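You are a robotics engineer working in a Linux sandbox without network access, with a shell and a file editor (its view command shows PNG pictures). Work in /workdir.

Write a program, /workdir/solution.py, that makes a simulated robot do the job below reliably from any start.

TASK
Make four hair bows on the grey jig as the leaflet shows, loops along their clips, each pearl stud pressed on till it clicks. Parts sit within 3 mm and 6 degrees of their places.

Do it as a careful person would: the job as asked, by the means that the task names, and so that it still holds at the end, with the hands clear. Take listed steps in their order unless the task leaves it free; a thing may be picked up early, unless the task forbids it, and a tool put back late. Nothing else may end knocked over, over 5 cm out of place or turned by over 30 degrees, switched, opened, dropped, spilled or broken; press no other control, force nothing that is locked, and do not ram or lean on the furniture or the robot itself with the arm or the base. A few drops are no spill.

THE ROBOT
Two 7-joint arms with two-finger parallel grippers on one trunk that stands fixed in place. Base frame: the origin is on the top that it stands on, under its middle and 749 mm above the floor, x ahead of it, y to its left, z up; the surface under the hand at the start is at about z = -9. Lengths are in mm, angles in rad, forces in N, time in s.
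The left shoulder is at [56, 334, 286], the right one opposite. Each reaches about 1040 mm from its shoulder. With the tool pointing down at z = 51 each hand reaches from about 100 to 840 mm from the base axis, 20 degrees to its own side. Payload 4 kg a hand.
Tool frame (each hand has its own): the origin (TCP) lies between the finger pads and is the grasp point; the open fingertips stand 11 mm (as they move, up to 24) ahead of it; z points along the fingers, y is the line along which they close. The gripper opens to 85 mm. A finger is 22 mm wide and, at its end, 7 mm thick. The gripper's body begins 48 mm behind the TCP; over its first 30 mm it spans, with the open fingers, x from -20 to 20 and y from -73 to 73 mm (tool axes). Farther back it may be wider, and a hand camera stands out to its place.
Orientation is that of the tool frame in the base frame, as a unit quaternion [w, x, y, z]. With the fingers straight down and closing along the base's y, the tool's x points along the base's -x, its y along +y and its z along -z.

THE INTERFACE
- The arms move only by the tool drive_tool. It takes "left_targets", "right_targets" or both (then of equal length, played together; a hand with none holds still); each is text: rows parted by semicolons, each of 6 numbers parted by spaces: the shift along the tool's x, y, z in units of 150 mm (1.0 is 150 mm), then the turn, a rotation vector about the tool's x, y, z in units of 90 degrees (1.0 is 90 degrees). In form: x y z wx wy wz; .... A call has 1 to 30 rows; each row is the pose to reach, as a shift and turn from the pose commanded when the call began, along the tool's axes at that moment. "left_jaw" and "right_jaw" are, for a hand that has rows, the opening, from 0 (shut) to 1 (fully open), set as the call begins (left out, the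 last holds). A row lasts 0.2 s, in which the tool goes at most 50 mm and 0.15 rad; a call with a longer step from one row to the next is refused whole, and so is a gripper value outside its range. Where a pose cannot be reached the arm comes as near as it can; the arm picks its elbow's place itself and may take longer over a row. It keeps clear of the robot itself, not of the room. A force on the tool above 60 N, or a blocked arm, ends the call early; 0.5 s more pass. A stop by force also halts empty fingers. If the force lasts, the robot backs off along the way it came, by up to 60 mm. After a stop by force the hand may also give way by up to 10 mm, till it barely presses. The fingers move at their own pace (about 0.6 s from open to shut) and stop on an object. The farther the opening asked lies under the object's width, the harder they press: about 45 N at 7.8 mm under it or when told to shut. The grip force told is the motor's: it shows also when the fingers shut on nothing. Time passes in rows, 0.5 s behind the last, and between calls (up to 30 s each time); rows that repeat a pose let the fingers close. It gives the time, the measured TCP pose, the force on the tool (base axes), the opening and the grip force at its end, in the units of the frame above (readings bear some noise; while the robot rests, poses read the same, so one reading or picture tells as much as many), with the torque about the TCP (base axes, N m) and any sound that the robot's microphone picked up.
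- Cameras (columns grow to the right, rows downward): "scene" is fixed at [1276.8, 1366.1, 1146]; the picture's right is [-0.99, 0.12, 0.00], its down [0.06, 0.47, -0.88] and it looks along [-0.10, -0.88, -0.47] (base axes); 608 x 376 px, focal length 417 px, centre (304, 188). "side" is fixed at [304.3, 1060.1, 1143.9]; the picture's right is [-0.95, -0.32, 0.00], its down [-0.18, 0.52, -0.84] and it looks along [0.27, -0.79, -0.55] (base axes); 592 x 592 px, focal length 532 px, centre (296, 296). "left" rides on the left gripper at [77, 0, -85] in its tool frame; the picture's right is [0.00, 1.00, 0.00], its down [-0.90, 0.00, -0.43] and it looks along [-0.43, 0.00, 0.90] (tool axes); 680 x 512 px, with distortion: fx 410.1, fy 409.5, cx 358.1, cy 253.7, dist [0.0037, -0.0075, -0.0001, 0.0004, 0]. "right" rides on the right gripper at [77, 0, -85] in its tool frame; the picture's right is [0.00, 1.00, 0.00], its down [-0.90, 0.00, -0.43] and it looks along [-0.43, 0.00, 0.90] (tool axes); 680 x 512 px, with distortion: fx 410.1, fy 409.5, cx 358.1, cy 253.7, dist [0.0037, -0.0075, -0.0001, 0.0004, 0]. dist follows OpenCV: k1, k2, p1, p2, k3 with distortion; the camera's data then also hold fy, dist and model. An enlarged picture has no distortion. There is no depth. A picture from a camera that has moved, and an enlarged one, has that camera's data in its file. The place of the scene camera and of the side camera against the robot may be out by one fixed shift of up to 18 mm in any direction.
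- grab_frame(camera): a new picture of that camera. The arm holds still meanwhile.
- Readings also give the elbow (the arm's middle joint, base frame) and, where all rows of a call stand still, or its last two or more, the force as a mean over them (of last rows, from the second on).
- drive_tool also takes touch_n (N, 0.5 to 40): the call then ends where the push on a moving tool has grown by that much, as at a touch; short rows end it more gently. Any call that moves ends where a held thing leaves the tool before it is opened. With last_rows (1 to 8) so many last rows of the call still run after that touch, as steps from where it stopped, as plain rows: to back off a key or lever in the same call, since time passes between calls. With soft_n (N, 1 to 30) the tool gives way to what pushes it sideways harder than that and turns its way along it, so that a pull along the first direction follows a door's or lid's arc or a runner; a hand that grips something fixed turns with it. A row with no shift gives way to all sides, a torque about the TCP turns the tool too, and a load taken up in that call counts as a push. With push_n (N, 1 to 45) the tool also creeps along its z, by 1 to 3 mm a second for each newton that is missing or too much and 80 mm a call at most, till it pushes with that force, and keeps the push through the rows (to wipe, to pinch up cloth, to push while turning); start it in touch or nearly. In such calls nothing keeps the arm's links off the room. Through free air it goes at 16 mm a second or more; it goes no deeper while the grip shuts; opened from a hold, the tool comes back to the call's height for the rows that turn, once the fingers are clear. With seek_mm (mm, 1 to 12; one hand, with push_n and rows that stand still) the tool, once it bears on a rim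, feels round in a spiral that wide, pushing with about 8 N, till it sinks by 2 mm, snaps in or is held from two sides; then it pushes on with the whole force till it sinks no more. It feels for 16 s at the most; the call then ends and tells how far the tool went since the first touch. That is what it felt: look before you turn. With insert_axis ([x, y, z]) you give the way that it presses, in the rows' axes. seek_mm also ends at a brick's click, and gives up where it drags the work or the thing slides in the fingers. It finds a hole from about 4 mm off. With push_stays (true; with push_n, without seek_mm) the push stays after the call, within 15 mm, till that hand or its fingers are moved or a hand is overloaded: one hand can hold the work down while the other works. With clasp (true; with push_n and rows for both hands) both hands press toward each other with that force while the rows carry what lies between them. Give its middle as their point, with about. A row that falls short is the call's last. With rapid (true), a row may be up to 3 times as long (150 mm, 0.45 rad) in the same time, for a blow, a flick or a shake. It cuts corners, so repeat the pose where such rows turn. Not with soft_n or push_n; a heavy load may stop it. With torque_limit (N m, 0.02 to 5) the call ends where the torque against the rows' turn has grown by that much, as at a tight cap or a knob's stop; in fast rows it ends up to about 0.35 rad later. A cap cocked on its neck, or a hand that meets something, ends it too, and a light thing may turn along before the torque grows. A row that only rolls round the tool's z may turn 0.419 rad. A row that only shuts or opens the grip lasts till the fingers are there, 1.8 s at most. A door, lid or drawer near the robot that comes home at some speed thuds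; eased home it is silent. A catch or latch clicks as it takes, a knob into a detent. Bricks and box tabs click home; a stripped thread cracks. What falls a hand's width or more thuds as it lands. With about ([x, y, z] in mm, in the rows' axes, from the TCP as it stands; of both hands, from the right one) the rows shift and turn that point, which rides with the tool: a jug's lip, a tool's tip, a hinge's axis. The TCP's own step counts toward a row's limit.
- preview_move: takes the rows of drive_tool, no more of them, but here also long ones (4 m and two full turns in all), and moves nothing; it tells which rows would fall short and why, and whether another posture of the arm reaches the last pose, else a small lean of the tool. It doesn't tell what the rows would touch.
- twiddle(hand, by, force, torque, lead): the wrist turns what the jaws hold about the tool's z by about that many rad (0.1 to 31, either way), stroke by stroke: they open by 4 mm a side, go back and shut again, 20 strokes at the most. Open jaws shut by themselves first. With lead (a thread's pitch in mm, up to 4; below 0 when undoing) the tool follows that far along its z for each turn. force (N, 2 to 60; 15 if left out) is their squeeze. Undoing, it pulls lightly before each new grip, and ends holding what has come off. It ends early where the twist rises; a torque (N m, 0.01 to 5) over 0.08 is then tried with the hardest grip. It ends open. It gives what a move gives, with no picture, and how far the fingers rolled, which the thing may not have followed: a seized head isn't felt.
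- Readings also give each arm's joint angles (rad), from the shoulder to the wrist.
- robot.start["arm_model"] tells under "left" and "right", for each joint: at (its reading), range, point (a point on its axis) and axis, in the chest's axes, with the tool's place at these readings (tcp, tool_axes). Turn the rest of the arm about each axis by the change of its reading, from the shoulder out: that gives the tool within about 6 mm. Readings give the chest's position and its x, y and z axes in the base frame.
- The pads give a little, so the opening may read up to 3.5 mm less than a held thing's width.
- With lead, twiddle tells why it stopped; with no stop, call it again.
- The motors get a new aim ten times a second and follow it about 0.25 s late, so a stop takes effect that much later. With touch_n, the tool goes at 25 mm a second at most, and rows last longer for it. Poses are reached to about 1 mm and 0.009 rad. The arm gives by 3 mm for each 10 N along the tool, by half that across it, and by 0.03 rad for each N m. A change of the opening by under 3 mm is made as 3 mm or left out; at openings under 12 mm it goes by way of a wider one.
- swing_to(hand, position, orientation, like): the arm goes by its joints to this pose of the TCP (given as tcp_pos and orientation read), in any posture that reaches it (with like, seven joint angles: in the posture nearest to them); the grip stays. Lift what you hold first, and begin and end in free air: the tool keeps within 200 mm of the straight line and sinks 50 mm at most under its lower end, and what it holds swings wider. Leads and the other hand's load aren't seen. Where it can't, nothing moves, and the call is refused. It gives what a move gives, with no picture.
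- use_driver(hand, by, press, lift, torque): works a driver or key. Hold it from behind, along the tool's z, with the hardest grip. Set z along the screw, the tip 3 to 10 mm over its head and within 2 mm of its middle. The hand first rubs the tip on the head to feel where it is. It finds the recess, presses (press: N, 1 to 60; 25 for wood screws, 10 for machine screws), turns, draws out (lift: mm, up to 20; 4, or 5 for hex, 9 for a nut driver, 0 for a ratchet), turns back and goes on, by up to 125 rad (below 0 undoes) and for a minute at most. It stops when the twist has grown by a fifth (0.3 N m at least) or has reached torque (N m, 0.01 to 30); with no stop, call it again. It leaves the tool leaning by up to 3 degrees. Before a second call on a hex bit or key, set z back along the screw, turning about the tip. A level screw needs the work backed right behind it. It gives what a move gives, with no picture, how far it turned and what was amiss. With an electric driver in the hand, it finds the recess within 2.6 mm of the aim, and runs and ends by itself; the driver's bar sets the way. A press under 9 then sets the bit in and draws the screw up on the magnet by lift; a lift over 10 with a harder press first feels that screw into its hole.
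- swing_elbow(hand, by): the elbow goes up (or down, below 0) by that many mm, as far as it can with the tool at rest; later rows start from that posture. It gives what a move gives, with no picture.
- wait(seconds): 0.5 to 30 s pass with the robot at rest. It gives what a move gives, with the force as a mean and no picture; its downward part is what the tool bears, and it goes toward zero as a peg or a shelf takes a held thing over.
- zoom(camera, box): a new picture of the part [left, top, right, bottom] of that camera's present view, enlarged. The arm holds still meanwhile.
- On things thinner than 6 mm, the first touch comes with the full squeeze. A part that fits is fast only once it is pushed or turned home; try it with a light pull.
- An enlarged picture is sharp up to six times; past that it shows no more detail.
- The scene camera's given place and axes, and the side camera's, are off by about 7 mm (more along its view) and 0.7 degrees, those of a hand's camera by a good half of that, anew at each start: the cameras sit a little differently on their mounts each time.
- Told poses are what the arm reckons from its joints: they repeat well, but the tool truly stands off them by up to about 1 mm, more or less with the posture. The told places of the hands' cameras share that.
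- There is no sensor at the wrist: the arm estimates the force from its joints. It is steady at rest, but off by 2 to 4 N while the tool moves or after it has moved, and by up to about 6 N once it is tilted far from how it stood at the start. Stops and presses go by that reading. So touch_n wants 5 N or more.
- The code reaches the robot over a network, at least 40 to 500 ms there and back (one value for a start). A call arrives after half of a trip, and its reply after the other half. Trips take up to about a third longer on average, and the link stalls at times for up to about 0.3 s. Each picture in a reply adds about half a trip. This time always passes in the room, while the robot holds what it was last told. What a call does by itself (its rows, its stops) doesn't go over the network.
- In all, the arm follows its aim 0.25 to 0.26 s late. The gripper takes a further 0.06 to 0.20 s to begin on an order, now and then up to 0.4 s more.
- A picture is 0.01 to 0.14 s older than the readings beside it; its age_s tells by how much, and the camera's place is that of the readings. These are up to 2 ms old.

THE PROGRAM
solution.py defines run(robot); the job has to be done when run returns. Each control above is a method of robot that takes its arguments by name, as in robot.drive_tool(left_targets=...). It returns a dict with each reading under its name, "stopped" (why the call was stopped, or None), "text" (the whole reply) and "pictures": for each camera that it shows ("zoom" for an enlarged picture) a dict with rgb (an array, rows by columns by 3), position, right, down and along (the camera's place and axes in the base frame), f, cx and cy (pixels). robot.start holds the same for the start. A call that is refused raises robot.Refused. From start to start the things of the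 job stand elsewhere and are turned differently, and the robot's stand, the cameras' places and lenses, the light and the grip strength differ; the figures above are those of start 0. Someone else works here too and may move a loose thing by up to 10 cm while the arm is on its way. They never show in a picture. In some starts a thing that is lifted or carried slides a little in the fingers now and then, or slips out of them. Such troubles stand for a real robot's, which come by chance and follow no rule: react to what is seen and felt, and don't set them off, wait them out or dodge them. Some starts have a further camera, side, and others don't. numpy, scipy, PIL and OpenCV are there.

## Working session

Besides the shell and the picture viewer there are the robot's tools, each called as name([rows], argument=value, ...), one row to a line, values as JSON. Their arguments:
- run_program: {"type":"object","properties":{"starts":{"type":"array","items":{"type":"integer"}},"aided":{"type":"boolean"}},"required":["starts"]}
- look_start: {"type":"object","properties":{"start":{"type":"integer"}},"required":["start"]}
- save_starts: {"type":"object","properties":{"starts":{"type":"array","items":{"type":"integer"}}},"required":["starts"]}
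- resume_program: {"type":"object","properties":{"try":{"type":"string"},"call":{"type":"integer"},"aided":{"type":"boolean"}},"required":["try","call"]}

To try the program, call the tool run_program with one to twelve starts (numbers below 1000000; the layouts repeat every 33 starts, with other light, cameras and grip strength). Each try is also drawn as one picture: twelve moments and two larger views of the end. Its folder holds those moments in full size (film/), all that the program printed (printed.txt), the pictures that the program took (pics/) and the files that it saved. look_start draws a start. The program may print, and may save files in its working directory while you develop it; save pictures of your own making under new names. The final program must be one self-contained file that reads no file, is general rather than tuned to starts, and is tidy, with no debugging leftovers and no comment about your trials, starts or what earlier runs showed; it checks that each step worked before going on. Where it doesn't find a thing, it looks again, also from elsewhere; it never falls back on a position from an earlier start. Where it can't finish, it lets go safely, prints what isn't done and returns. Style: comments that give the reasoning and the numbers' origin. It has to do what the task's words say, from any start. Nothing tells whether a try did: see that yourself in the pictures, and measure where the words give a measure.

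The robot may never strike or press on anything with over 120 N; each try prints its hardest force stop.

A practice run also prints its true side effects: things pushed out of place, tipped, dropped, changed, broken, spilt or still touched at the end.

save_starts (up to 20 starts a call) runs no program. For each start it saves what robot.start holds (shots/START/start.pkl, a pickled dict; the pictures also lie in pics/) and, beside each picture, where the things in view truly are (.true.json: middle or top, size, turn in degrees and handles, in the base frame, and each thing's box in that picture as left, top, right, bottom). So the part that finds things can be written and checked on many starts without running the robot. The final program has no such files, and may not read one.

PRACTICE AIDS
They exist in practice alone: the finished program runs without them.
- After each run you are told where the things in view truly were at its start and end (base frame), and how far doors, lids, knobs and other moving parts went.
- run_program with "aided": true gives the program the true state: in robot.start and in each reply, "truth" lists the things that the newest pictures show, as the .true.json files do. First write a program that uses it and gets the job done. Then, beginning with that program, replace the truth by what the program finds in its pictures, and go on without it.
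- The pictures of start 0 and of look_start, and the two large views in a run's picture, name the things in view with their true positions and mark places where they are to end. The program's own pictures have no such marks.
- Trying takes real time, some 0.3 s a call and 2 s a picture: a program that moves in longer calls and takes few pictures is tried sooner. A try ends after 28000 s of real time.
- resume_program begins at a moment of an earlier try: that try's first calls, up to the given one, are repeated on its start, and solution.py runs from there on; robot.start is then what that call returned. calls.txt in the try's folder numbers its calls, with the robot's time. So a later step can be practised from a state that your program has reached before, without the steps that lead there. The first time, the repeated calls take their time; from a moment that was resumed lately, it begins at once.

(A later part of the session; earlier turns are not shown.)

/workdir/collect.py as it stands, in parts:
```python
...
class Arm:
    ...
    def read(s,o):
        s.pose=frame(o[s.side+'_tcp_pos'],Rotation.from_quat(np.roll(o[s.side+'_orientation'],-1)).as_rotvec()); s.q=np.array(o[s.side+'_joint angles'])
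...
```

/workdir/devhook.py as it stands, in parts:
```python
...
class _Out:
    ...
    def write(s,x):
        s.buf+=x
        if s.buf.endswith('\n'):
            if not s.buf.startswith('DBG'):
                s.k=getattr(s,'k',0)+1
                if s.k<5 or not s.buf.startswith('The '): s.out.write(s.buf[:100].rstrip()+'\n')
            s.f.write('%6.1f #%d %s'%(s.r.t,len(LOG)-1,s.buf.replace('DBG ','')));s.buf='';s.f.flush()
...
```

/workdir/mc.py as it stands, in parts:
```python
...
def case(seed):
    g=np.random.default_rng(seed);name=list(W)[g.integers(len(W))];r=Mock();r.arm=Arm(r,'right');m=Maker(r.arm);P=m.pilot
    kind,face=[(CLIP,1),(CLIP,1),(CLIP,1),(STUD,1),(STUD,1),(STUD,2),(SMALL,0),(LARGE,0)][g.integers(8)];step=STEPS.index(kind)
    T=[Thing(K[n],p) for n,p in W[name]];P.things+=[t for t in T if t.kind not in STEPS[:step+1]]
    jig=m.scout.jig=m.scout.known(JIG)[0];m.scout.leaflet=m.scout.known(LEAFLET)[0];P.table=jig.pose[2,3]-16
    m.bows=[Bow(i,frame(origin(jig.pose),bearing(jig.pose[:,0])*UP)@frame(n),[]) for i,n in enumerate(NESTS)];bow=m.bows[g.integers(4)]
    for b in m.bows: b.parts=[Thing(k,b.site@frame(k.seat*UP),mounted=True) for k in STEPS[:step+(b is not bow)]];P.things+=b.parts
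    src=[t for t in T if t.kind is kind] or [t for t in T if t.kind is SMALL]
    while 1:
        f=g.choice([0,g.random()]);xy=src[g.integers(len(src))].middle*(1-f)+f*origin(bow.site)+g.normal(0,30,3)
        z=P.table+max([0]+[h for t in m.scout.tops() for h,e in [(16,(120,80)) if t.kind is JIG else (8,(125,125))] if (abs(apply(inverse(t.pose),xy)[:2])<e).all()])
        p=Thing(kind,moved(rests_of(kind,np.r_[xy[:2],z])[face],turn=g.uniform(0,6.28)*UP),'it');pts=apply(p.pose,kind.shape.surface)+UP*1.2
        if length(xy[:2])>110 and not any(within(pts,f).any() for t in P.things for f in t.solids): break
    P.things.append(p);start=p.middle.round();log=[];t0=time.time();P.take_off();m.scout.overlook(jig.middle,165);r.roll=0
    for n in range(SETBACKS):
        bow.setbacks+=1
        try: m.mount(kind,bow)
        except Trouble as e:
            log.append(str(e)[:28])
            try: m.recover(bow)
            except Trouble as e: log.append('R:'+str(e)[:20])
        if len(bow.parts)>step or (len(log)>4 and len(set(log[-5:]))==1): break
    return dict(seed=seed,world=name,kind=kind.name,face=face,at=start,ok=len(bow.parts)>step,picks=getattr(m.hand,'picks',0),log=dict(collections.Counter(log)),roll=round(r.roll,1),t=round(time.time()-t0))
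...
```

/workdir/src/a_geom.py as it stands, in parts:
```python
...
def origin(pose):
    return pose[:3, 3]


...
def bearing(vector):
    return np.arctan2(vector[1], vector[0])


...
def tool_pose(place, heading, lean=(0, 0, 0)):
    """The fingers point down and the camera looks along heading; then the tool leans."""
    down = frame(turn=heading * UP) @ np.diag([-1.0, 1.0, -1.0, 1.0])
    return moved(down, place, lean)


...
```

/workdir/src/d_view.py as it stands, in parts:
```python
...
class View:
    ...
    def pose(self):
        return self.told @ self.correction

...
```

```bash
cd /workdir && cat src/a_geom.py src/b_shape.py src/c_things.py
```

```text
"""Makes four hair bows on the jig, in the order of the leaflet.

Every thing on the bench has a small solid model. Its edges are fitted to
enlarged pictures of the hand cameras, which are first calibrated on the jig.
Each part is measured where it lies, again in the fingers, and once more on the
jig. Lengths are in mm, angles in rad, and a pose is a 4 x 4 matrix.
"""
import contextlib
import itertools
import re
from dataclasses import dataclass, replace
from functools import cached_property

import cv2
import numpy as np
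from scipy.optimize import linear_sum_assignment
from scipy.spatial import ConvexHull
from scipy.spatial.distance import cdist
from scipy.spatial.transform import Rotation

# ----------------------------------------------------------------------------
# Geometry
# ----------------------------------------------------------------------------

DEG = np.pi / 180
UP = np.array([0.0, 0.0, 1.0])


class Trouble(Exception):
    """A step did not work. The text says what was seen or felt."""


def frame(shift=(0, 0, 0), turn=(0, 0, 0)):
    """The pose with this origin and this rotation vector."""
    pose = np.eye(4)
    pose[:3, :3] = cv2.Rodrigues(np.array(turn, float))[0]
    pose[:3, 3] = shift
    return pose


def inverse(pose):
    return np.linalg.inv(pose)


def apply(pose, points):
    return np.asarray(points, float) @ pose[:3, :3].T + pose[:3, 3]


def origin(pose):
    return pose[:3, 3]


def turn_of(pose):
    return Rotation.from_matrix(pose[:3, :3]).as_rotvec()


def moved(pose, shift=(0, 0, 0), turn=(0, 0, 0)):
    """The pose shifted, and turned about its own origin, in the base's axes."""
    result = frame(turn=turn) @ pose
    result[:3, 3] = origin(pose) + shift
    return result


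def difference(goal, pose):
    """The shift and the turn (six numbers) with which moved() takes pose to goal."""
    return np.r_[origin(goal) - origin(pose), turn_of(goal[:3, :3] @ pose[:3, :3].T)]


def is_near(pose, other):
    """Whether a point 30 mm from the origin is within about 12 mm in both poses."""
    return length(difference(pose, other) * (1, 1, 1, 30, 30, 30)) < 12


def line_to(goal, pose, stride):
    """Poses on the straight way to goal, at most stride and 0.1 rad apart."""
    way = difference(goal, pose)
    count = int(max(length(way[:3]) / stride, length(way[3:]) / 0.1)) + 1
    return [moved(pose, way[:3] * k / count, way[3:] * k / count) for k in range(1, count + 1)]


def length(vectors):
    return np.linalg.norm(vectors, axis=-1)


def unit(vectors):
    return vectors / np.maximum(length(vectors), 1e-9)[..., None]


def wrap(angle, period=2 * np.pi):
    return (angle + period / 2) % period - period / 2


def bearing(vector):
    return np.arctan2(vector[1], vector[0])


def towards(angle):
    return np.array([np.cos(angle), np.sin(angle), 0.0])


def turn_between(a, b):
    """The shortest turn that takes the direction a to the direction b."""
    axis = np.cross(a, b)
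    return unit(axis) * np.arctan2(length(axis), a @ b)


def tilt_of(pose):
    return np.arccos(np.clip(pose[2, 2], -1, 1))


def tool_pose(place, heading, lean=(0, 0, 0)):
    """The fingers point down and the camera looks along heading; then the tool leans."""
    down = frame(turn=heading * UP) @ np.diag([-1.0, 1.0, -1.0, 1.0])
    return moved(down, place, lean)


def heading_and_lean(tool):
    lean = turn_between(-UP, tool[:3, 2])
    return bearing(-moved(tool, turn=-lean)[:3, 0]), lean


# ----------------------------------------------------------------------------
# Solid models
# ----------------------------------------------------------------------------

def oblong(x, y, z):
    return np.array([(x, y, z), (-x, y, z), (-x, -y, z), (x, -y, z)], float)


def block(x, y, bottom, top):
    return np.r_[oblong(x, y, bottom), oblong(x, y, top)]


def ring(radius, z, count=40):
    angles = np.arange(count) * 2 * np.pi / count
    return np.c_[radius * np.cos(angles), radius * np.sin(angles), np.full(count, z)]


def lathe(*profile, count=40):
    """The corners of a round solid, from (radius, height) pairs."""
    return np.concatenate([ring(radius, z, count) for radius, z in profile])


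def faces_of(solid):
    """The planes (n, d) round a convex solid: n . x + d is below zero inside."""
    return np.unique(ConvexHull(solid).equations.round(5), axis=0)


def within(points, faces, depth=0.0):
    return (points @ faces[:, :-1].T + faces[:, -1] < -depth).all(axis=1)


def surface_of(solid, spacing):
    """Points all over a convex solid, about spacing apart."""
    points = [solid]
    for a, b, c in solid[ConvexHull(solid).simplices]:
        u, v = np.meshgrid(*(np.linspace(0, 1, int(2 * length(end - a) / spacing) + 2) for end in (b, c)))
        points.append((a + u[..., None] * (b - a) + v[..., None] * (c - a))[u + v <= 1])
    points = np.concatenate(points)
    return points[np.unique(np.floor(points / [spacing, spacing, 1.0]), axis=0, return_index=True)[1]]


def hidden(points, eye, solids, skin=0.0):
    """Which points have one of the convex solids, less its skin, between them and the eye."""
    result = np.zeros(len(points), bool)
    for faces in solids:
        start = points @ faces[:, :3].T + faces[:, 3] + skin
        rate = faces[:, :3] @ eye + faces[:, 3] + skin - start
        crossing = -start / np.where(rate == 0, 1e-9, rate)
        enters = np.where(rate < 0, crossing, 0).max(axis=1, initial=0)
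        leaves = np.where(rate >= 0, crossing, 1).min(axis=1, initial=1)
        result |= enters < leaves
    return result


class Shape:
    """Convex solids and outlines drawn on them, with points spaced along all their edges.

    An outline shows from the side where it runs anticlockwise. vague tells for each
    solid and outline how far its edges may seem to lie from where they are.
    """

    def __init__(self, solids, outlines=(), spacing=1.0, vague=0.0):
        self.recipe = solids, outlines, spacing, vague
        self.corners = np.concatenate(solids)
        self.middle = (self.corners.min(axis=0) + self.corners.max(axis=0)) / 2
        self.radius = length(self.corners - self.middle).max()
        self.cores = np.array([solid.mean(axis=0) for solid in solids])
        self.surface = np.concatenate([surface_of(solid, 2 * spacing) for solid in solids])
        self.solids = [faces_of(solid) for solid in solids]
        lines = []
        for piece, solid in enumerate(solids):
            hull = ConvexHull(solid)
            for face, k in itertools.product(range(len(hull.simplices)), range(3)):
                other = hull.neighbors[face, k]
                normals = hull.equations[[face, other], :3]
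                if face < other and normals[0] @ normals[1] < 0.9999:
                    ends = solid[np.delete(hull.simplices[face], k)]
                    # Facets that meet at under 25 degrees stand for a round surface.
                    lines.append((*ends, normals, normals[0] @ normals[1] < 0.9, piece))
        for piece, outline in enumerate(outlines, len(solids)):
            normal = unit(np.cross(outline[1] - outline[0], outline[2] - outline[1]))
            for a, b in zip(outline, np.roll(outline, 1, axis=0)):
                lines.append((a, b, np.array([normal, normal]), True, piece))
        samples = []
        for a, b, *rest in lines:
            count = max(1, round(length(b - a) / spacing))
            step = (b - a) / count
            samples += [(a + (k + 0.5) * step, step, *rest) for k in range(count)]
        self.points, self.steps, self.normals, self.sharp, self.piece = map(np.array, zip(*samples))
        self.vague = np.broadcast_to(vague, len(solids) + len(outlines))[self.piece]

    def narrowed(self, share):
        """The same shape, squashed to a share of its size along y."""
        solids, outlines, *rest = self.recipe
        return Shape(*([piece * (1, share, 1) for piece in pieces] for pieces in (solids, outlines)), *rest)

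    def seen_from(self, eye):
        """The numbers of the points that show as an edge from eye (in the shape's axes)."""
        facing = np.einsum("nij,nj->ni", self.normals, eye - self.points) > 0
        shown = np.flatnonzero((facing[:, 0] != facing[:, 1]) | (self.sharp & facing[:, 0]))
        return shown[~hidden(self.points[shown], eye, self.solids, skin=0.1)]

    def solids_at(self, pose):
        back = inverse(pose)
        return [faces @ back for faces in self.solids]


# ----------------------------------------------------------------------------
# The things of the job. Sizes are measured from enlarged pictures of them.
# ----------------------------------------------------------------------------

SIDES = np.array([(1, 1, 0), (1, -1, 0), (-1, -1, 0), (-1, 1, 0)])
NESTS = SIDES * [58, 38, 0]            # from the middle of the jig's upper face
DOTS = SIDES * [109, 38, 0] + UP / 2   # the coloured dot beside each nest
JIG_HEIGHT = 16.0
NEST_HEIGHT = 5.0
BOARD_FLOOR = 8.0
POST_HEIGHT = 41.0
SHEET = frame(5.3 * UP, (60 * DEG, 0, 0))   # the leaflet's sheet on its stand
DRAWING = SHEET @ frame((126.1, 63.8, 0)) @ np.diag([0.572, 0.572, 1, 1])  # its view from above


def jig_shape():
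    """A plate with four nests. Each has four walls with a chamfer on the inside."""
    section = [(0, 0), (0, 3.5), (1.4, NEST_HEIGHT), (4.1, NEST_HEIGHT), (4.1, 0)]
    side = np.array([(x, 7.5 + out, z) for x in (-25.55, 25.55) for out, z in section])
    end = np.array([(25.55 + out, y, z) for y in (-11.6, 11.6) for out, z in section])
    walls = [wall * [s, s, 1] + nest for nest in NESTS for wall in (side, end) for s in (1, -1)]
    return Shape([block(119.6, 79.7, 0.5 - JIG_HEIGHT, -0.5), *walls],
                 [ring(6, 0, 24) + dot for dot in DOTS], spacing=2.5)


def board_shape():
    rims = [apply(frame(turn=k * 90 * DEG * UP), block(125, 2.5, 0, 12) + (0, 122.5, 0)) for k in range(4)]
    return Shape([block(123, 123, 1, BOARD_FLOOR), *rims], spacing=2.5, vague=0.9)


def leaflet_shape():
    """The sheet, and all the room behind it that its struts and foot take."""
    sheet = apply(SHEET, oblong(210, 150, 0) + (0, 150, 0))
    return Shape([np.r_[sheet, block(210, 1, 0, 5) + (0, 192, 0)]], spacing=5.0)


def print_shape():
    """The leaflet's pictures of the jig. They stand out even where the sheet is as pale as the bench."""
    slanted = np.array([(-69, -19.1, 0), (47.4, -42.8, 0), (69, 19.1, 0), (-47.4, 42.8, 0)])
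    panels = ((1, -24.6, 68.7), (0.66, -150.6, 187), (0.66, 151.4, 184.4), (0.66, -150.6, 53.7))
    return Shape([apply(DRAWING, block(120, 80, -0.3, 0))],
                 [apply(SHEET, scale * slanted + (x, y, 0)) for scale, x, y in panels], spacing=2.5)


def post_solid():
    return lathe((2.25, 12), (2.25, 39.5), (2.08, 40), (1.15, POST_HEIGHT), count=24)


def clip_shape():
    """The steel body mirrors the room in its rounded edges, so they are vague. The post is not."""
    slot = apply(frame((0, -6.7, 5.6), (90 * DEG, 0, 0)), oblong(18, 2.35, 0))
    return Shape([post_solid(), block(24.6, 6.7, 0.8, 12.5)], [slot, slot * [-1, -1, 1]],
                 vague=(0, 0.9, 0.9, 0.9))


def loop_shape(end, half_width, half_height):
    """A hub with a hole, and two wings that widen towards their round ends."""
    angles = np.linspace(0.1, 1.47, 8)
    x = np.r_[np.linspace(5, end - 5.2, 6, endpoint=False), end - 5.2 + 5.2 * np.sin(angles)]
    inward = (end - x) / (end - 5)
    y = half_width - (half_width - 6) * inward ** 1.7
    z = (half_height - (half_height - 4.7) * inward ** 3) * np.r_[np.ones(6), np.cos(angles)]
    wing = np.concatenate([np.c_[x, a * y, 5.1 + b * z] for a in (1, -1) for b in (1, -1)])
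    return Shape([lathe((7.5, 0), (7.5, 10.4)), wing, wing * [-1, 1, 1]], [ring(2.75, 10.4, 24)],
                 vague=(0, 0.5, 0.5, 0))


def stud_shape():
    angles = np.arange(0, 81, 10) * DEG
    pearl = lathe(*zip(6.55 * np.cos(angles), 9.8 + 6.55 * np.sin(angles)), count=32)
    return Shape([lathe((8, 0), (8, 9.6), (6.5, 10.6)), pearl])


@dataclass(eq=False)
class Kind:
    """A sort of thing. The z axis of a part is the post's, and its origin is at its bottom."""
    name: str
    shape: Shape
    period: float = np.pi   # the turn about z after which it looks the same; 0 if it is round
    width: float = 0.0      # between the pads as they meet the post, the loop's waist or the stud's cup
    squeeze: float = 0.0    # how much narrower the opening has to be to hold it with 20 N or more
    grip: tuple = ()        # the fingertips stay over the first height and pinch at the second
    seat: float = 0.0       # its height over the nest's floor in a finished bow
    tumbles: tuple = ()     # turns about x, in degrees, that leave it lying on another face


@dataclass(eq=False)
class Thing:
    kind: Kind
    pose: np.ndarray
    colour: np.ndarray = None
    mounted: bool = False
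    tries: int = 0

    @property
    def middle(self):
        return apply(self.pose, self.kind.shape.middle)

    @property
    def corners(self):
        return apply(self.pose, self.kind.shape.corners)

    @property
    def foot(self):
        """The point under its middle, as low as its lowest corner."""
        return np.r_[self.middle[:2], self.corners[:, 2].min()]

    @property
    def solids(self):
        return self.kind.shape.solids_at(self.pose)

    def overlaps(self, other):
        cores = apply(self.pose, self.kind.shape.cores)
        return (length(self.middle - other.middle) < 13
                or any(within(cores, faces).any() for faces in other.solids))


POST = Shape([post_solid()], spacing=0.5)
JIG = Kind("jig", jig_shape())
BOARD = Kind("board", board_shape(), np.pi / 2)
LEAFLET = Kind("leaflet", leaflet_shape(), 2 * np.pi)
PRINT = Kind("print", print_shape(), 2 * np.pi)
# An arm's upright base, 46 mm in radius, with the clearance that the robot keeps from it.
COLUMN = Kind("column", Shape([lathe((54, 0), (54, 380), count=16)], spacing=5.0))
CLIP = Kind("clip", clip_shape(), width=4.5, squeeze=3.5, grip=(16, 31), tumbles=(90,))
LARGE = Kind("large loop", loop_shape(40.7, 18.25, 5.4),
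             width=18.3, squeeze=9.3, grip=(1.8, 8.6), seat=12.7, tumbles=(90,))
SMALL = Kind("small loop", loop_shape(27.6, 12.6, 5.0),
             width=17.2, squeeze=8.2, grip=(1.8, 8.6), seat=23.1, tumbles=(90,))
STUD = Kind("stud", stud_shape(), 0, width=16, squeeze=5, grip=(1.8, 8.6), seat=33.5, tumbles=(90, 120))
LOOPS = (LARGE, SMALL)
STEPS = (CLIP, LARGE, SMALL, STUD)   # steps 2 to 5 of the leaflet


def turns_of(kind, pose, step):
    """The pose turned about the vertical, so finely that no edge moves by more than step."""
    period = kind.period if tilt_of(pose) < 0.5 else 2 * np.pi
    count = int(period * kind.shape.radius / step) + 1
    return [moved(pose, turn=UP * period * k / count) for k in range(count)]


def likes_of(kind, pose):
    """The poses in which an upright part looks the same."""
    return [pose @ frame(turn=turn * UP) for turn in np.arange(0, 6.28, kind.period or 30 * DEG)]


def rests_of(kind, point):
    """The poses in which a part can lie on a flat top at the point."""
    poses = [frame(turn=(angle * DEG, 0, 0)) for angle in kind.tumbles]
    return [frame(point)] + [moved(pose, point - UP * apply(pose, kind.shape.corners)[:, 2].min())
                             for pose in poses]
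```

```bash
cd /workdir && python - <<'EOF'
s=open('mc.py').read()
s=s.replace("P.table=jig.pose[2,3]-16\n","P.table=jig.pose[2,3]-16;P.home=tool_pose(origin(jig.pose),bearing(r.arm.shoulder-origin(jig.pose)))\n")
open('mc.py','w').write(s)
EOF
grep -n "home" src/*.py; cat /tmp/bash_jobs.1000/e075ff5f0d40/cmd 2>/dev/null | tail -5; cat src/e_arm.py src/f_pilot.py
```

```text
src/f_pilot.py:17:        self.home = None    # over the jig, where the hand has room to turn and the wrist is mid range
src/f_pilot.py:117:        """Comes over the pose at flying height: by a roomy way, by a tight one, or from the home pose."""
src/f_pilot.py:121:        if arrives() or (self.fly(self.home, margin=0) and arrives()):
src/g_scout.py:110:        self.pilot.home = tool_pose(middle, bearing(self.arm.shoulder - middle))
# ----------------------------------------------------------------------------
# The arm
# ----------------------------------------------------------------------------

OPEN = 85.0
PAD = 11.0   # half a finger's width


def fingertip(opening):
    """How far the tips stand ahead of the TCP: the fingers swing on links of 57 mm."""
    return 24.3 - 57.15 + np.sqrt(57.15 ** 2 - (opening / 2 - 5) ** 2)


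def finger_boxes(opening):
    """Opposite corners of one finger's pad, bracket and knuckle, in the tool's axes."""
    y, z = opening / 2, fingertip(opening)
    return np.array([[(-PAD, y, z - 38), (PAD, y + 7.5, z)],
                     [(-7, y + 7, z - 40), (7, y + 13.5, z - 6)],
                     [(-19, y, z - 75), (19, y + 33, z - 39)]])


def hand_boxes(opening, margin):
    """Boxes round the hand, with margin beside the fingers and a larger one round the rest."""
    fingers = finger_boxes(opening) + [[(-margin, 0, 0), (margin, margin, 0)]]
    fingers[:, 0, 1] = -fingers[:, 1, 1]
    wide = 64 + opening / 8
    rest = np.array([[(-20, -wide, -100), (20, wide, fingertip(opening) - 62)],   # links
                     [(-45, -45, -310), (45, 45, -95)],                           # wrist
                     [(-55, -20, -128), (99, 20, -85)],                           # plug and camera
                     [(35, -46, -170), (80, 46, -138)]])                          # the arm's own camera
    return np.r_[fingers, rest + np.array([[[-1], [1]]]) * (3 + 2 * margin)]


def box_corners(box):
    return np.array(list(itertools.product(*box.T)))


class Arm:
    """One arm with its hand and camera."""

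    def __init__(self, robot, side):
        self.robot, self.side = robot, side
        self.clicks = 0
        self.note(robot.start)
        self.jaw = self.opening
        model = robot.start["arm_model"][side]
        joints = np.r_[model["point"], [model["tcp"]]] + robot.start["chest position"]
        self.shoulder = np.r_[joints[0, :2], joints[1, 2]]
        self.links = length(np.diff(joints[1::2], axis=0))   # upper arm, forearm, hand
        self.mirror = np.sign(model["axis"][0][2])           # the arms' rolls count opposite ways
        self.limits = np.array(model["range"], float)
        self.limits[[3, 5], 0] = 0.25, 0.1   # a straight elbow or wrist steers badly
        picture = robot.start["pictures"][side]
        self.mount = inverse(self.pose) @ camera_pose(picture)
        self.focal, self.centre = picture["f"], np.array([picture["cx"], picture["cy"]])
        self.size = np.array(np.shape(picture["rgb"])[1::-1])
        self.correction = np.eye(4)

    def note(self, reply, aim=None):
        """Takes the readings, and keeps track of the commanded pose from which rows count.

        That pose isn't told, and the joints follow it in steps of about 1 mm at the tool.
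        So it is reckoned from the rows, and drawn only gently towards the readings.
        """
        turn = Rotation.from_quat(np.roll(reply[self.side + "_orientation"], -1))
        self.pose = self.aim = frame(reply[self.side + "_tcp_pos"], turn.as_rotvec())
        if aim is not None and not reply["stopped"] and "out of reach" not in reply["text"]:
            off = difference(self.pose, aim)
            if length(off[:3]) < 4:
                self.aim = moved(aim, off[:3] / 5, off[3:] / 5)
        self.joints = np.array(reply[self.side + "_joint angles"])
        self.opening = reply[self.side + "_opening"]
        self.force = np.array(reply[self.side + "_force"])
        self.clicks += len(re.findall(r"^heard.*(snap|click)", reply["text"], re.MULTILINE))

    def posture(self, tool):
        """The joint angles for a pose with the elbow straight up, and the places of the joints."""
        upper, fore, hand = self.links
        wrist = origin(tool) - hand * tool[:3, 2]
        out = wrist - self.shoulder
        bend = np.arccos(np.clip((out @ out - upper ** 2 - fore ** 2) / (2 * upper * fore), -1, 1))
        dip = np.arccos(unit(out)[2]) - np.arctan2(fore * np.sin(bend), upper + fore * np.cos(bend))
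        forearm = Rotation.from_euler("ZY", [bearing(out), dip + bend]).as_matrix()
        roll, pitch, twist = Rotation.from_matrix(forearm.T @ tool[:3, :3]).as_euler("ZYZ")
        angles = np.array([bearing(out), dip, 0, bend, -roll, pitch, wrap(np.pi - twist)])
        angles[::2] *= self.mirror
        elbow = self.shoulder + upper * (np.sin(dip) * towards(bearing(out)) + np.cos(dip) * UP)
        return angles, np.array([self.shoulder, elbow, wrist])

    def rows(self, poses):
        rows, last = [], np.zeros(3)
        for step in inverse(self.aim) @ np.array(poses):
            turn = turn_of(step)
            if length(turn - last) > np.pi:   # past half a turn, it has to count on
                turn -= 2 * np.pi * unit(turn)
            last = turn
            rows.append(" ".join(f"{n:.5f}" for n in np.r_[origin(step) / 150, turn / (90 * DEG)]))
        return {self.side + "_targets": "; ".join(rows)}

    def can_follow(self, poses):
        """Asks the robot, which also knows where it would meet itself."""
        picked = poses[::-(len(poses) // 30 + 1)][::-1]
        return "fall short" not in self.robot.preview_move(**self.rows(picked))["text"]

    def follow(self, poses, **options):
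        """Drives through the poses, a row each. Gives why it stopped early, or None."""
        for first in range(0, len(poses), 20):   # so no call turns by half a turn
            batch = poses[first:first + 20]
            reply = self.robot.drive_tool(**self.rows(batch), **options)
            self.note(reply, batch[-1])
            if reply["stopped"]:
                return reply["stopped"]
        return None

    def swing(self, tool):
        """Goes to the pose by the joints, and ends with the elbow straight up."""
        quaternion = np.roll(Rotation.from_matrix(tool[:3, :3]).as_quat(), 1)
        self.note(self.robot.swing_to(hand=self.side, position=origin(tool).tolist(),
                                      orientation=quaternion.tolist(), like=self.posture(tool)[0].tolist()))

    def nudge(self, poses, **options):
        """A small move in which things may touch the fingers and leave them again."""
        stopped = self.follow(poses, **options)
        if stopped and "left the tool" not in stopped:
            raise Trouble(stopped)

    def set_jaw(self, opening):
        """Four still rows outlast the fingers' delay (up to 0.6 s) and their stroke."""
        if abs(opening - self.jaw) > 0.5:
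            self.jaw = opening
            self.nudge([self.aim] * 4, **{self.side + "_jaw": float(np.clip(opening / OPEN, 0, 1))})

    def holds_something(self):
        return self.opening > self.jaw + 1.2

    def feel(self, goal):
        """Goes straight and slowly to the goal, or to a touch of 7 N, clear of the reading's drift.

        A drift or a graze may stop it too, so it goes on for as long as it gets any farther.
        """
        for _ in range(5):
            before = origin(self.pose)
            stopped = self.follow(line_to(goal, self.aim, 3), touch_n=7)
            if stopped and "left the tool" in stopped:
                raise Trouble(stopped)
            if not stopped or length(origin(self.pose) - before) < 1:
                break
        return length(origin(goal) - origin(self.pose))

    def picture(self, point, radius):
        """An enlarged picture of all within radius of the point."""
        local = apply(inverse(self.pose @ self.mount @ self.correction), point)
        scale = self.focal / max(local[2], 1)
        half = np.clip(radius * scale, self.size[1] / 12, self.size / 2)   # sharp up to six times
        middle = np.clip(self.centre + scale * local[:2], half, self.size - half)
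        box = np.r_[middle - half, middle + half].round().astype(int).tolist()
        picture = self.robot.zoom(camera=self.side, box=box)["pictures"]["zoom"]
        self.pose = camera_pose(picture) @ inverse(self.mount)
        fingers = [faces_of(apply(self.pose, box_corners(box) * [1, side, 1]))
                   for box in finger_boxes(self.opening) + [[[-0.7], [0.7]]] for side in (1, -1)]
        return View(picture, self.correction, fingers)


# ----------------------------------------------------------------------------
# Moving among the things
# ----------------------------------------------------------------------------

FLYING_HEIGHT = 78.0   # over the table: 12 mm more than a finished bow on the jig
SIGHT = unit(np.array([0, -0.2, 1]))   # above the picture's middle, where no finger is in the way


class Pilot:
    """Takes the hand from place to place, clear of all things that are known."""

    def __init__(self, arm):
        self.arm = arm
        self.things = []
        self.table = -9.0   # as the task tells it, till the jig is measured
        self.load = None    # the part in the fingers, with its pose in the tool's frame
        self.home = None    # over the jig, where the hand has room to turn and the wrist is mid range
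        self.barred = []    # poses to which no way was found

    def obstacles(self, but=()):
        return np.concatenate([np.empty((0, 3))] + [apply(thing.pose, thing.kind.shape.surface)
                                                    for thing in self.things if thing not in but])

    def boxes(self, margin):
        boxes = hand_boxes(max(self.arm.opening, self.arm.jaw), margin)
        if self.load:
            corners, beside = self.load.corners, (margin, margin, 0)
            boxes = np.r_[boxes, [[corners.min(axis=0) - beside, corners.max(axis=0) + beside]]]
        return boxes

    def lowest(self, tool):
        points = [box_corners(box) for box in hand_boxes(self.arm.opening, 0)]
        if self.load:
            points.append(self.load.corners)
        return apply(tool, np.concatenate(points))[:, 2].min()

    def lifted(self, tool, height=FLYING_HEIGHT):
        return moved(tool, UP * max(0, self.table + height - self.lowest(tool)))

    def allows(self, tool, boxes, obstacles, ease):
        """Whether the joints stay ease from their limits, and arm and hand touch nothing."""
        angles, joints = self.arm.posture(tool)
        if (angles < self.arm.limits[:, 0] + ease).any() or (angles > self.arm.limits[:, 1] - ease).any():
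            return False
        links = np.linspace(joints[:-1], joints[1:], 12).reshape(-1, 3)
        tall = obstacles[obstacles[:, 2] > links[:, 2].min() - 65]
        if (cdist(links, tall) < 65).any():   # the links are about 46 mm in radius
            return False
        back = inverse(tool)[:3]
        local, low, high = back[:, :3] @ obstacles.T + back[:, 3:], boxes[:, 0, :, None], boxes[:, 1, :, None]
        local = local[:, ((local > low.min(axis=0)) & (local < high.max(axis=0))).all(axis=0)]
        return not ((local > low) & (local < high)).all(axis=1).any()

    def flights(self, goal):
        """Ways to the goal at flying height: the straight one, then curved ones and high ones."""
        start = self.arm.aim
        (heading, lean), (last_heading, last_lean) = heading_and_lean(start), heading_and_lean(goal)
        shift, short = origin(goal) - origin(start), wrap(last_heading - heading)
        aside = towards(bearing(shift) + 90 * DEG)
        for bulge in [k * aside for k in (0, 70, -70, 150, -150)] + [k * UP for k in (120, 280)]:
            for turn in (short, short - np.copysign(2 * np.pi, short)):
                # A row may go 50 mm and 0.15 rad.
                count = int(max((length(shift) + np.pi * length(bulge)) / 40,
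                                (abs(turn) + length(last_lean - lean)) / 0.13)) + 1
                yield [self.lifted(tool_pose(origin(start) + f * shift + np.sin(np.pi * f) * bulge,
                                             heading + f * turn, lean + f * (last_lean - lean)))
                       for f in np.arange(1, count + 1) / count]

    def fly(self, goal, margin=3):
        """Rises and goes to the goal, or over it at flying height. False if there is no way."""
        arm, goal = self.arm, self.lifted(goal)
        obstacles = self.obstacles()
        if not self.allows(goal, self.boxes(margin), obstacles, 0.15):
            return False
        self.rise()
        roomy = self.allows(arm.aim, self.boxes(margin), obstacles, 0)   # it may start in a tight spot
        boxes = self.boxes(margin if roomy else 0)
        for flight in self.flights(goal):
            if not all(self.allows(tool, boxes, obstacles, 0.05) for tool in flight):
                continue
            steps = abs(np.diff([arm.posture(tool)[0] for tool in [arm.aim] + flight], axis=0))
            if steps.max() > 1:   # a joint would have to pass the end of its range
                continue
            if arm.can_follow(flight) or (self.square(0.15) and arm.can_follow(flight)):
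                # The joints stray as the wrist's two rolls work, so the flight is made in legs.
                legs = np.cumsum(steps[:, 4] + steps[:, 6] / 4) // 0.6
                for leg in np.unique(legs):
                    self.drive([flight[k] for k in np.flatnonzero(legs == leg)])
                    self.square(0.5)
                return True
        return False

    def square(self, limit):
        """The arm picks its own posture. It is set back if a joint strays from the plan by the limit."""
        arm, tool = self.arm, self.arm.aim
        stray = abs(arm.joints - arm.posture(tool)[0]).max()
        if stray < limit:
            return False
        self.glide(self.lifted(tool, FLYING_HEIGHT + min(25 * stray ** 2, 50)))   # a swing may sag 50 mm
        with contextlib.suppress(arm.robot.Refused):
            arm.swing(arm.aim)
        if abs(arm.joints[2]) > 1.1:   # any farther, and the upper arm comes down as low as the leaflet
            self.take_off()
            raise Trouble("the elbow has swung too far aside")
        self.glide(tool)
        return True

    def take_off(self):
        """Goes higher than the leaflet, and there sets the hand upright with the joints mid range."""
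        arm = self.arm
        arm.follow(line_to(moved(arm.aim, UP * max(0, 400 - arm.aim[2, 3])), arm.aim, 25))
        out = origin(arm.pose) - arm.shoulder
        place = arm.shoulder * (1, 1, 0) + 470 * towards(bearing(out)) + 400 * UP
        arm.swing(tool_pose(place, bearing(-out)))

    def hover(self, tool):
        """Comes over the pose at flying height: by a roomy way, by a tight one, or from the home pose."""
        def arrives():
            return self.fly(tool) or self.fly(tool, margin=0)

        if arrives() or (self.fly(self.home, margin=0) and arrives()):
            if self.arm.can_follow([tool]):
                return True
        self.barred.append(tool)
        return False

    def glide(self, goal):
        """A straight move through free air."""
        if not np.allclose(goal, self.arm.aim, atol=0.002):
            self.drive(line_to(goal, self.arm.aim, 25))

    def rise(self):
        """Goes straight up to flying height."""
        if self.lowest(self.arm.aim) < self.table + FLYING_HEIGHT - 2:
            self.glide(self.lifted(self.arm.aim))

    def drive(self, poses):
        """The last row comes twice, so that the arm is at rest for a picture."""
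        stopped = self.arm.follow(poses + poses[-1:])
        if stopped or length(origin(poses[-1]) - origin(self.arm.pose)) > 12:
            raise Trouble(stopped or "the arm fell short")

    def twist(self, tool):
        """About how far the last joint is from the middle of its range."""
        return wrap(bearing(tool[:, 1]) - bearing(self.arm.shoulder - origin(tool)) - 90 * DEG)

    def gazing(self, point, direction, turn=0.0):
        """How the hand is turned to see the point along a direction.

        With no turn the camera faces the shoulder, which has the last joint mid range.
        """
        heading = bearing(self.arm.shoulder - point) + turn
        sight = (tool_pose(point, heading) @ self.arm.mount)[:3, :3] @ SIGHT
        return tool_pose(point, heading, turn_between(sight, unit(direction)))

    def look(self, point, tool, distance, radius, aside=0.0):
        """A picture of the point, with the hand turned as nearly like tool as it can be."""
        heading, lean = heading_and_lean(tool)
        outward = towards(bearing(point - self.arm.shoulder) - 90 * DEG)
        spot = apply(self.arm.mount, SIGHT * distance) - (0, aside, 0)
        changes = itertools.product((0, 25, -25, 50, -50, 90, -90, 180),
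                                    (0, 7, 14, 21, 28, 36, -7, -14, -21))
        for turn, more in sorted(changes, key=lambda change: abs(change[0]) + 3 * abs(change[1])):
            tool = tool_pose(point, heading + turn * DEG, lean + more * DEG * outward) @ frame(-spot)
            if self.fly(tool):
                return self.arm.picture(point, radius)
        raise Trouble(f"the camera can't be brought to look at {point.round()}")
```

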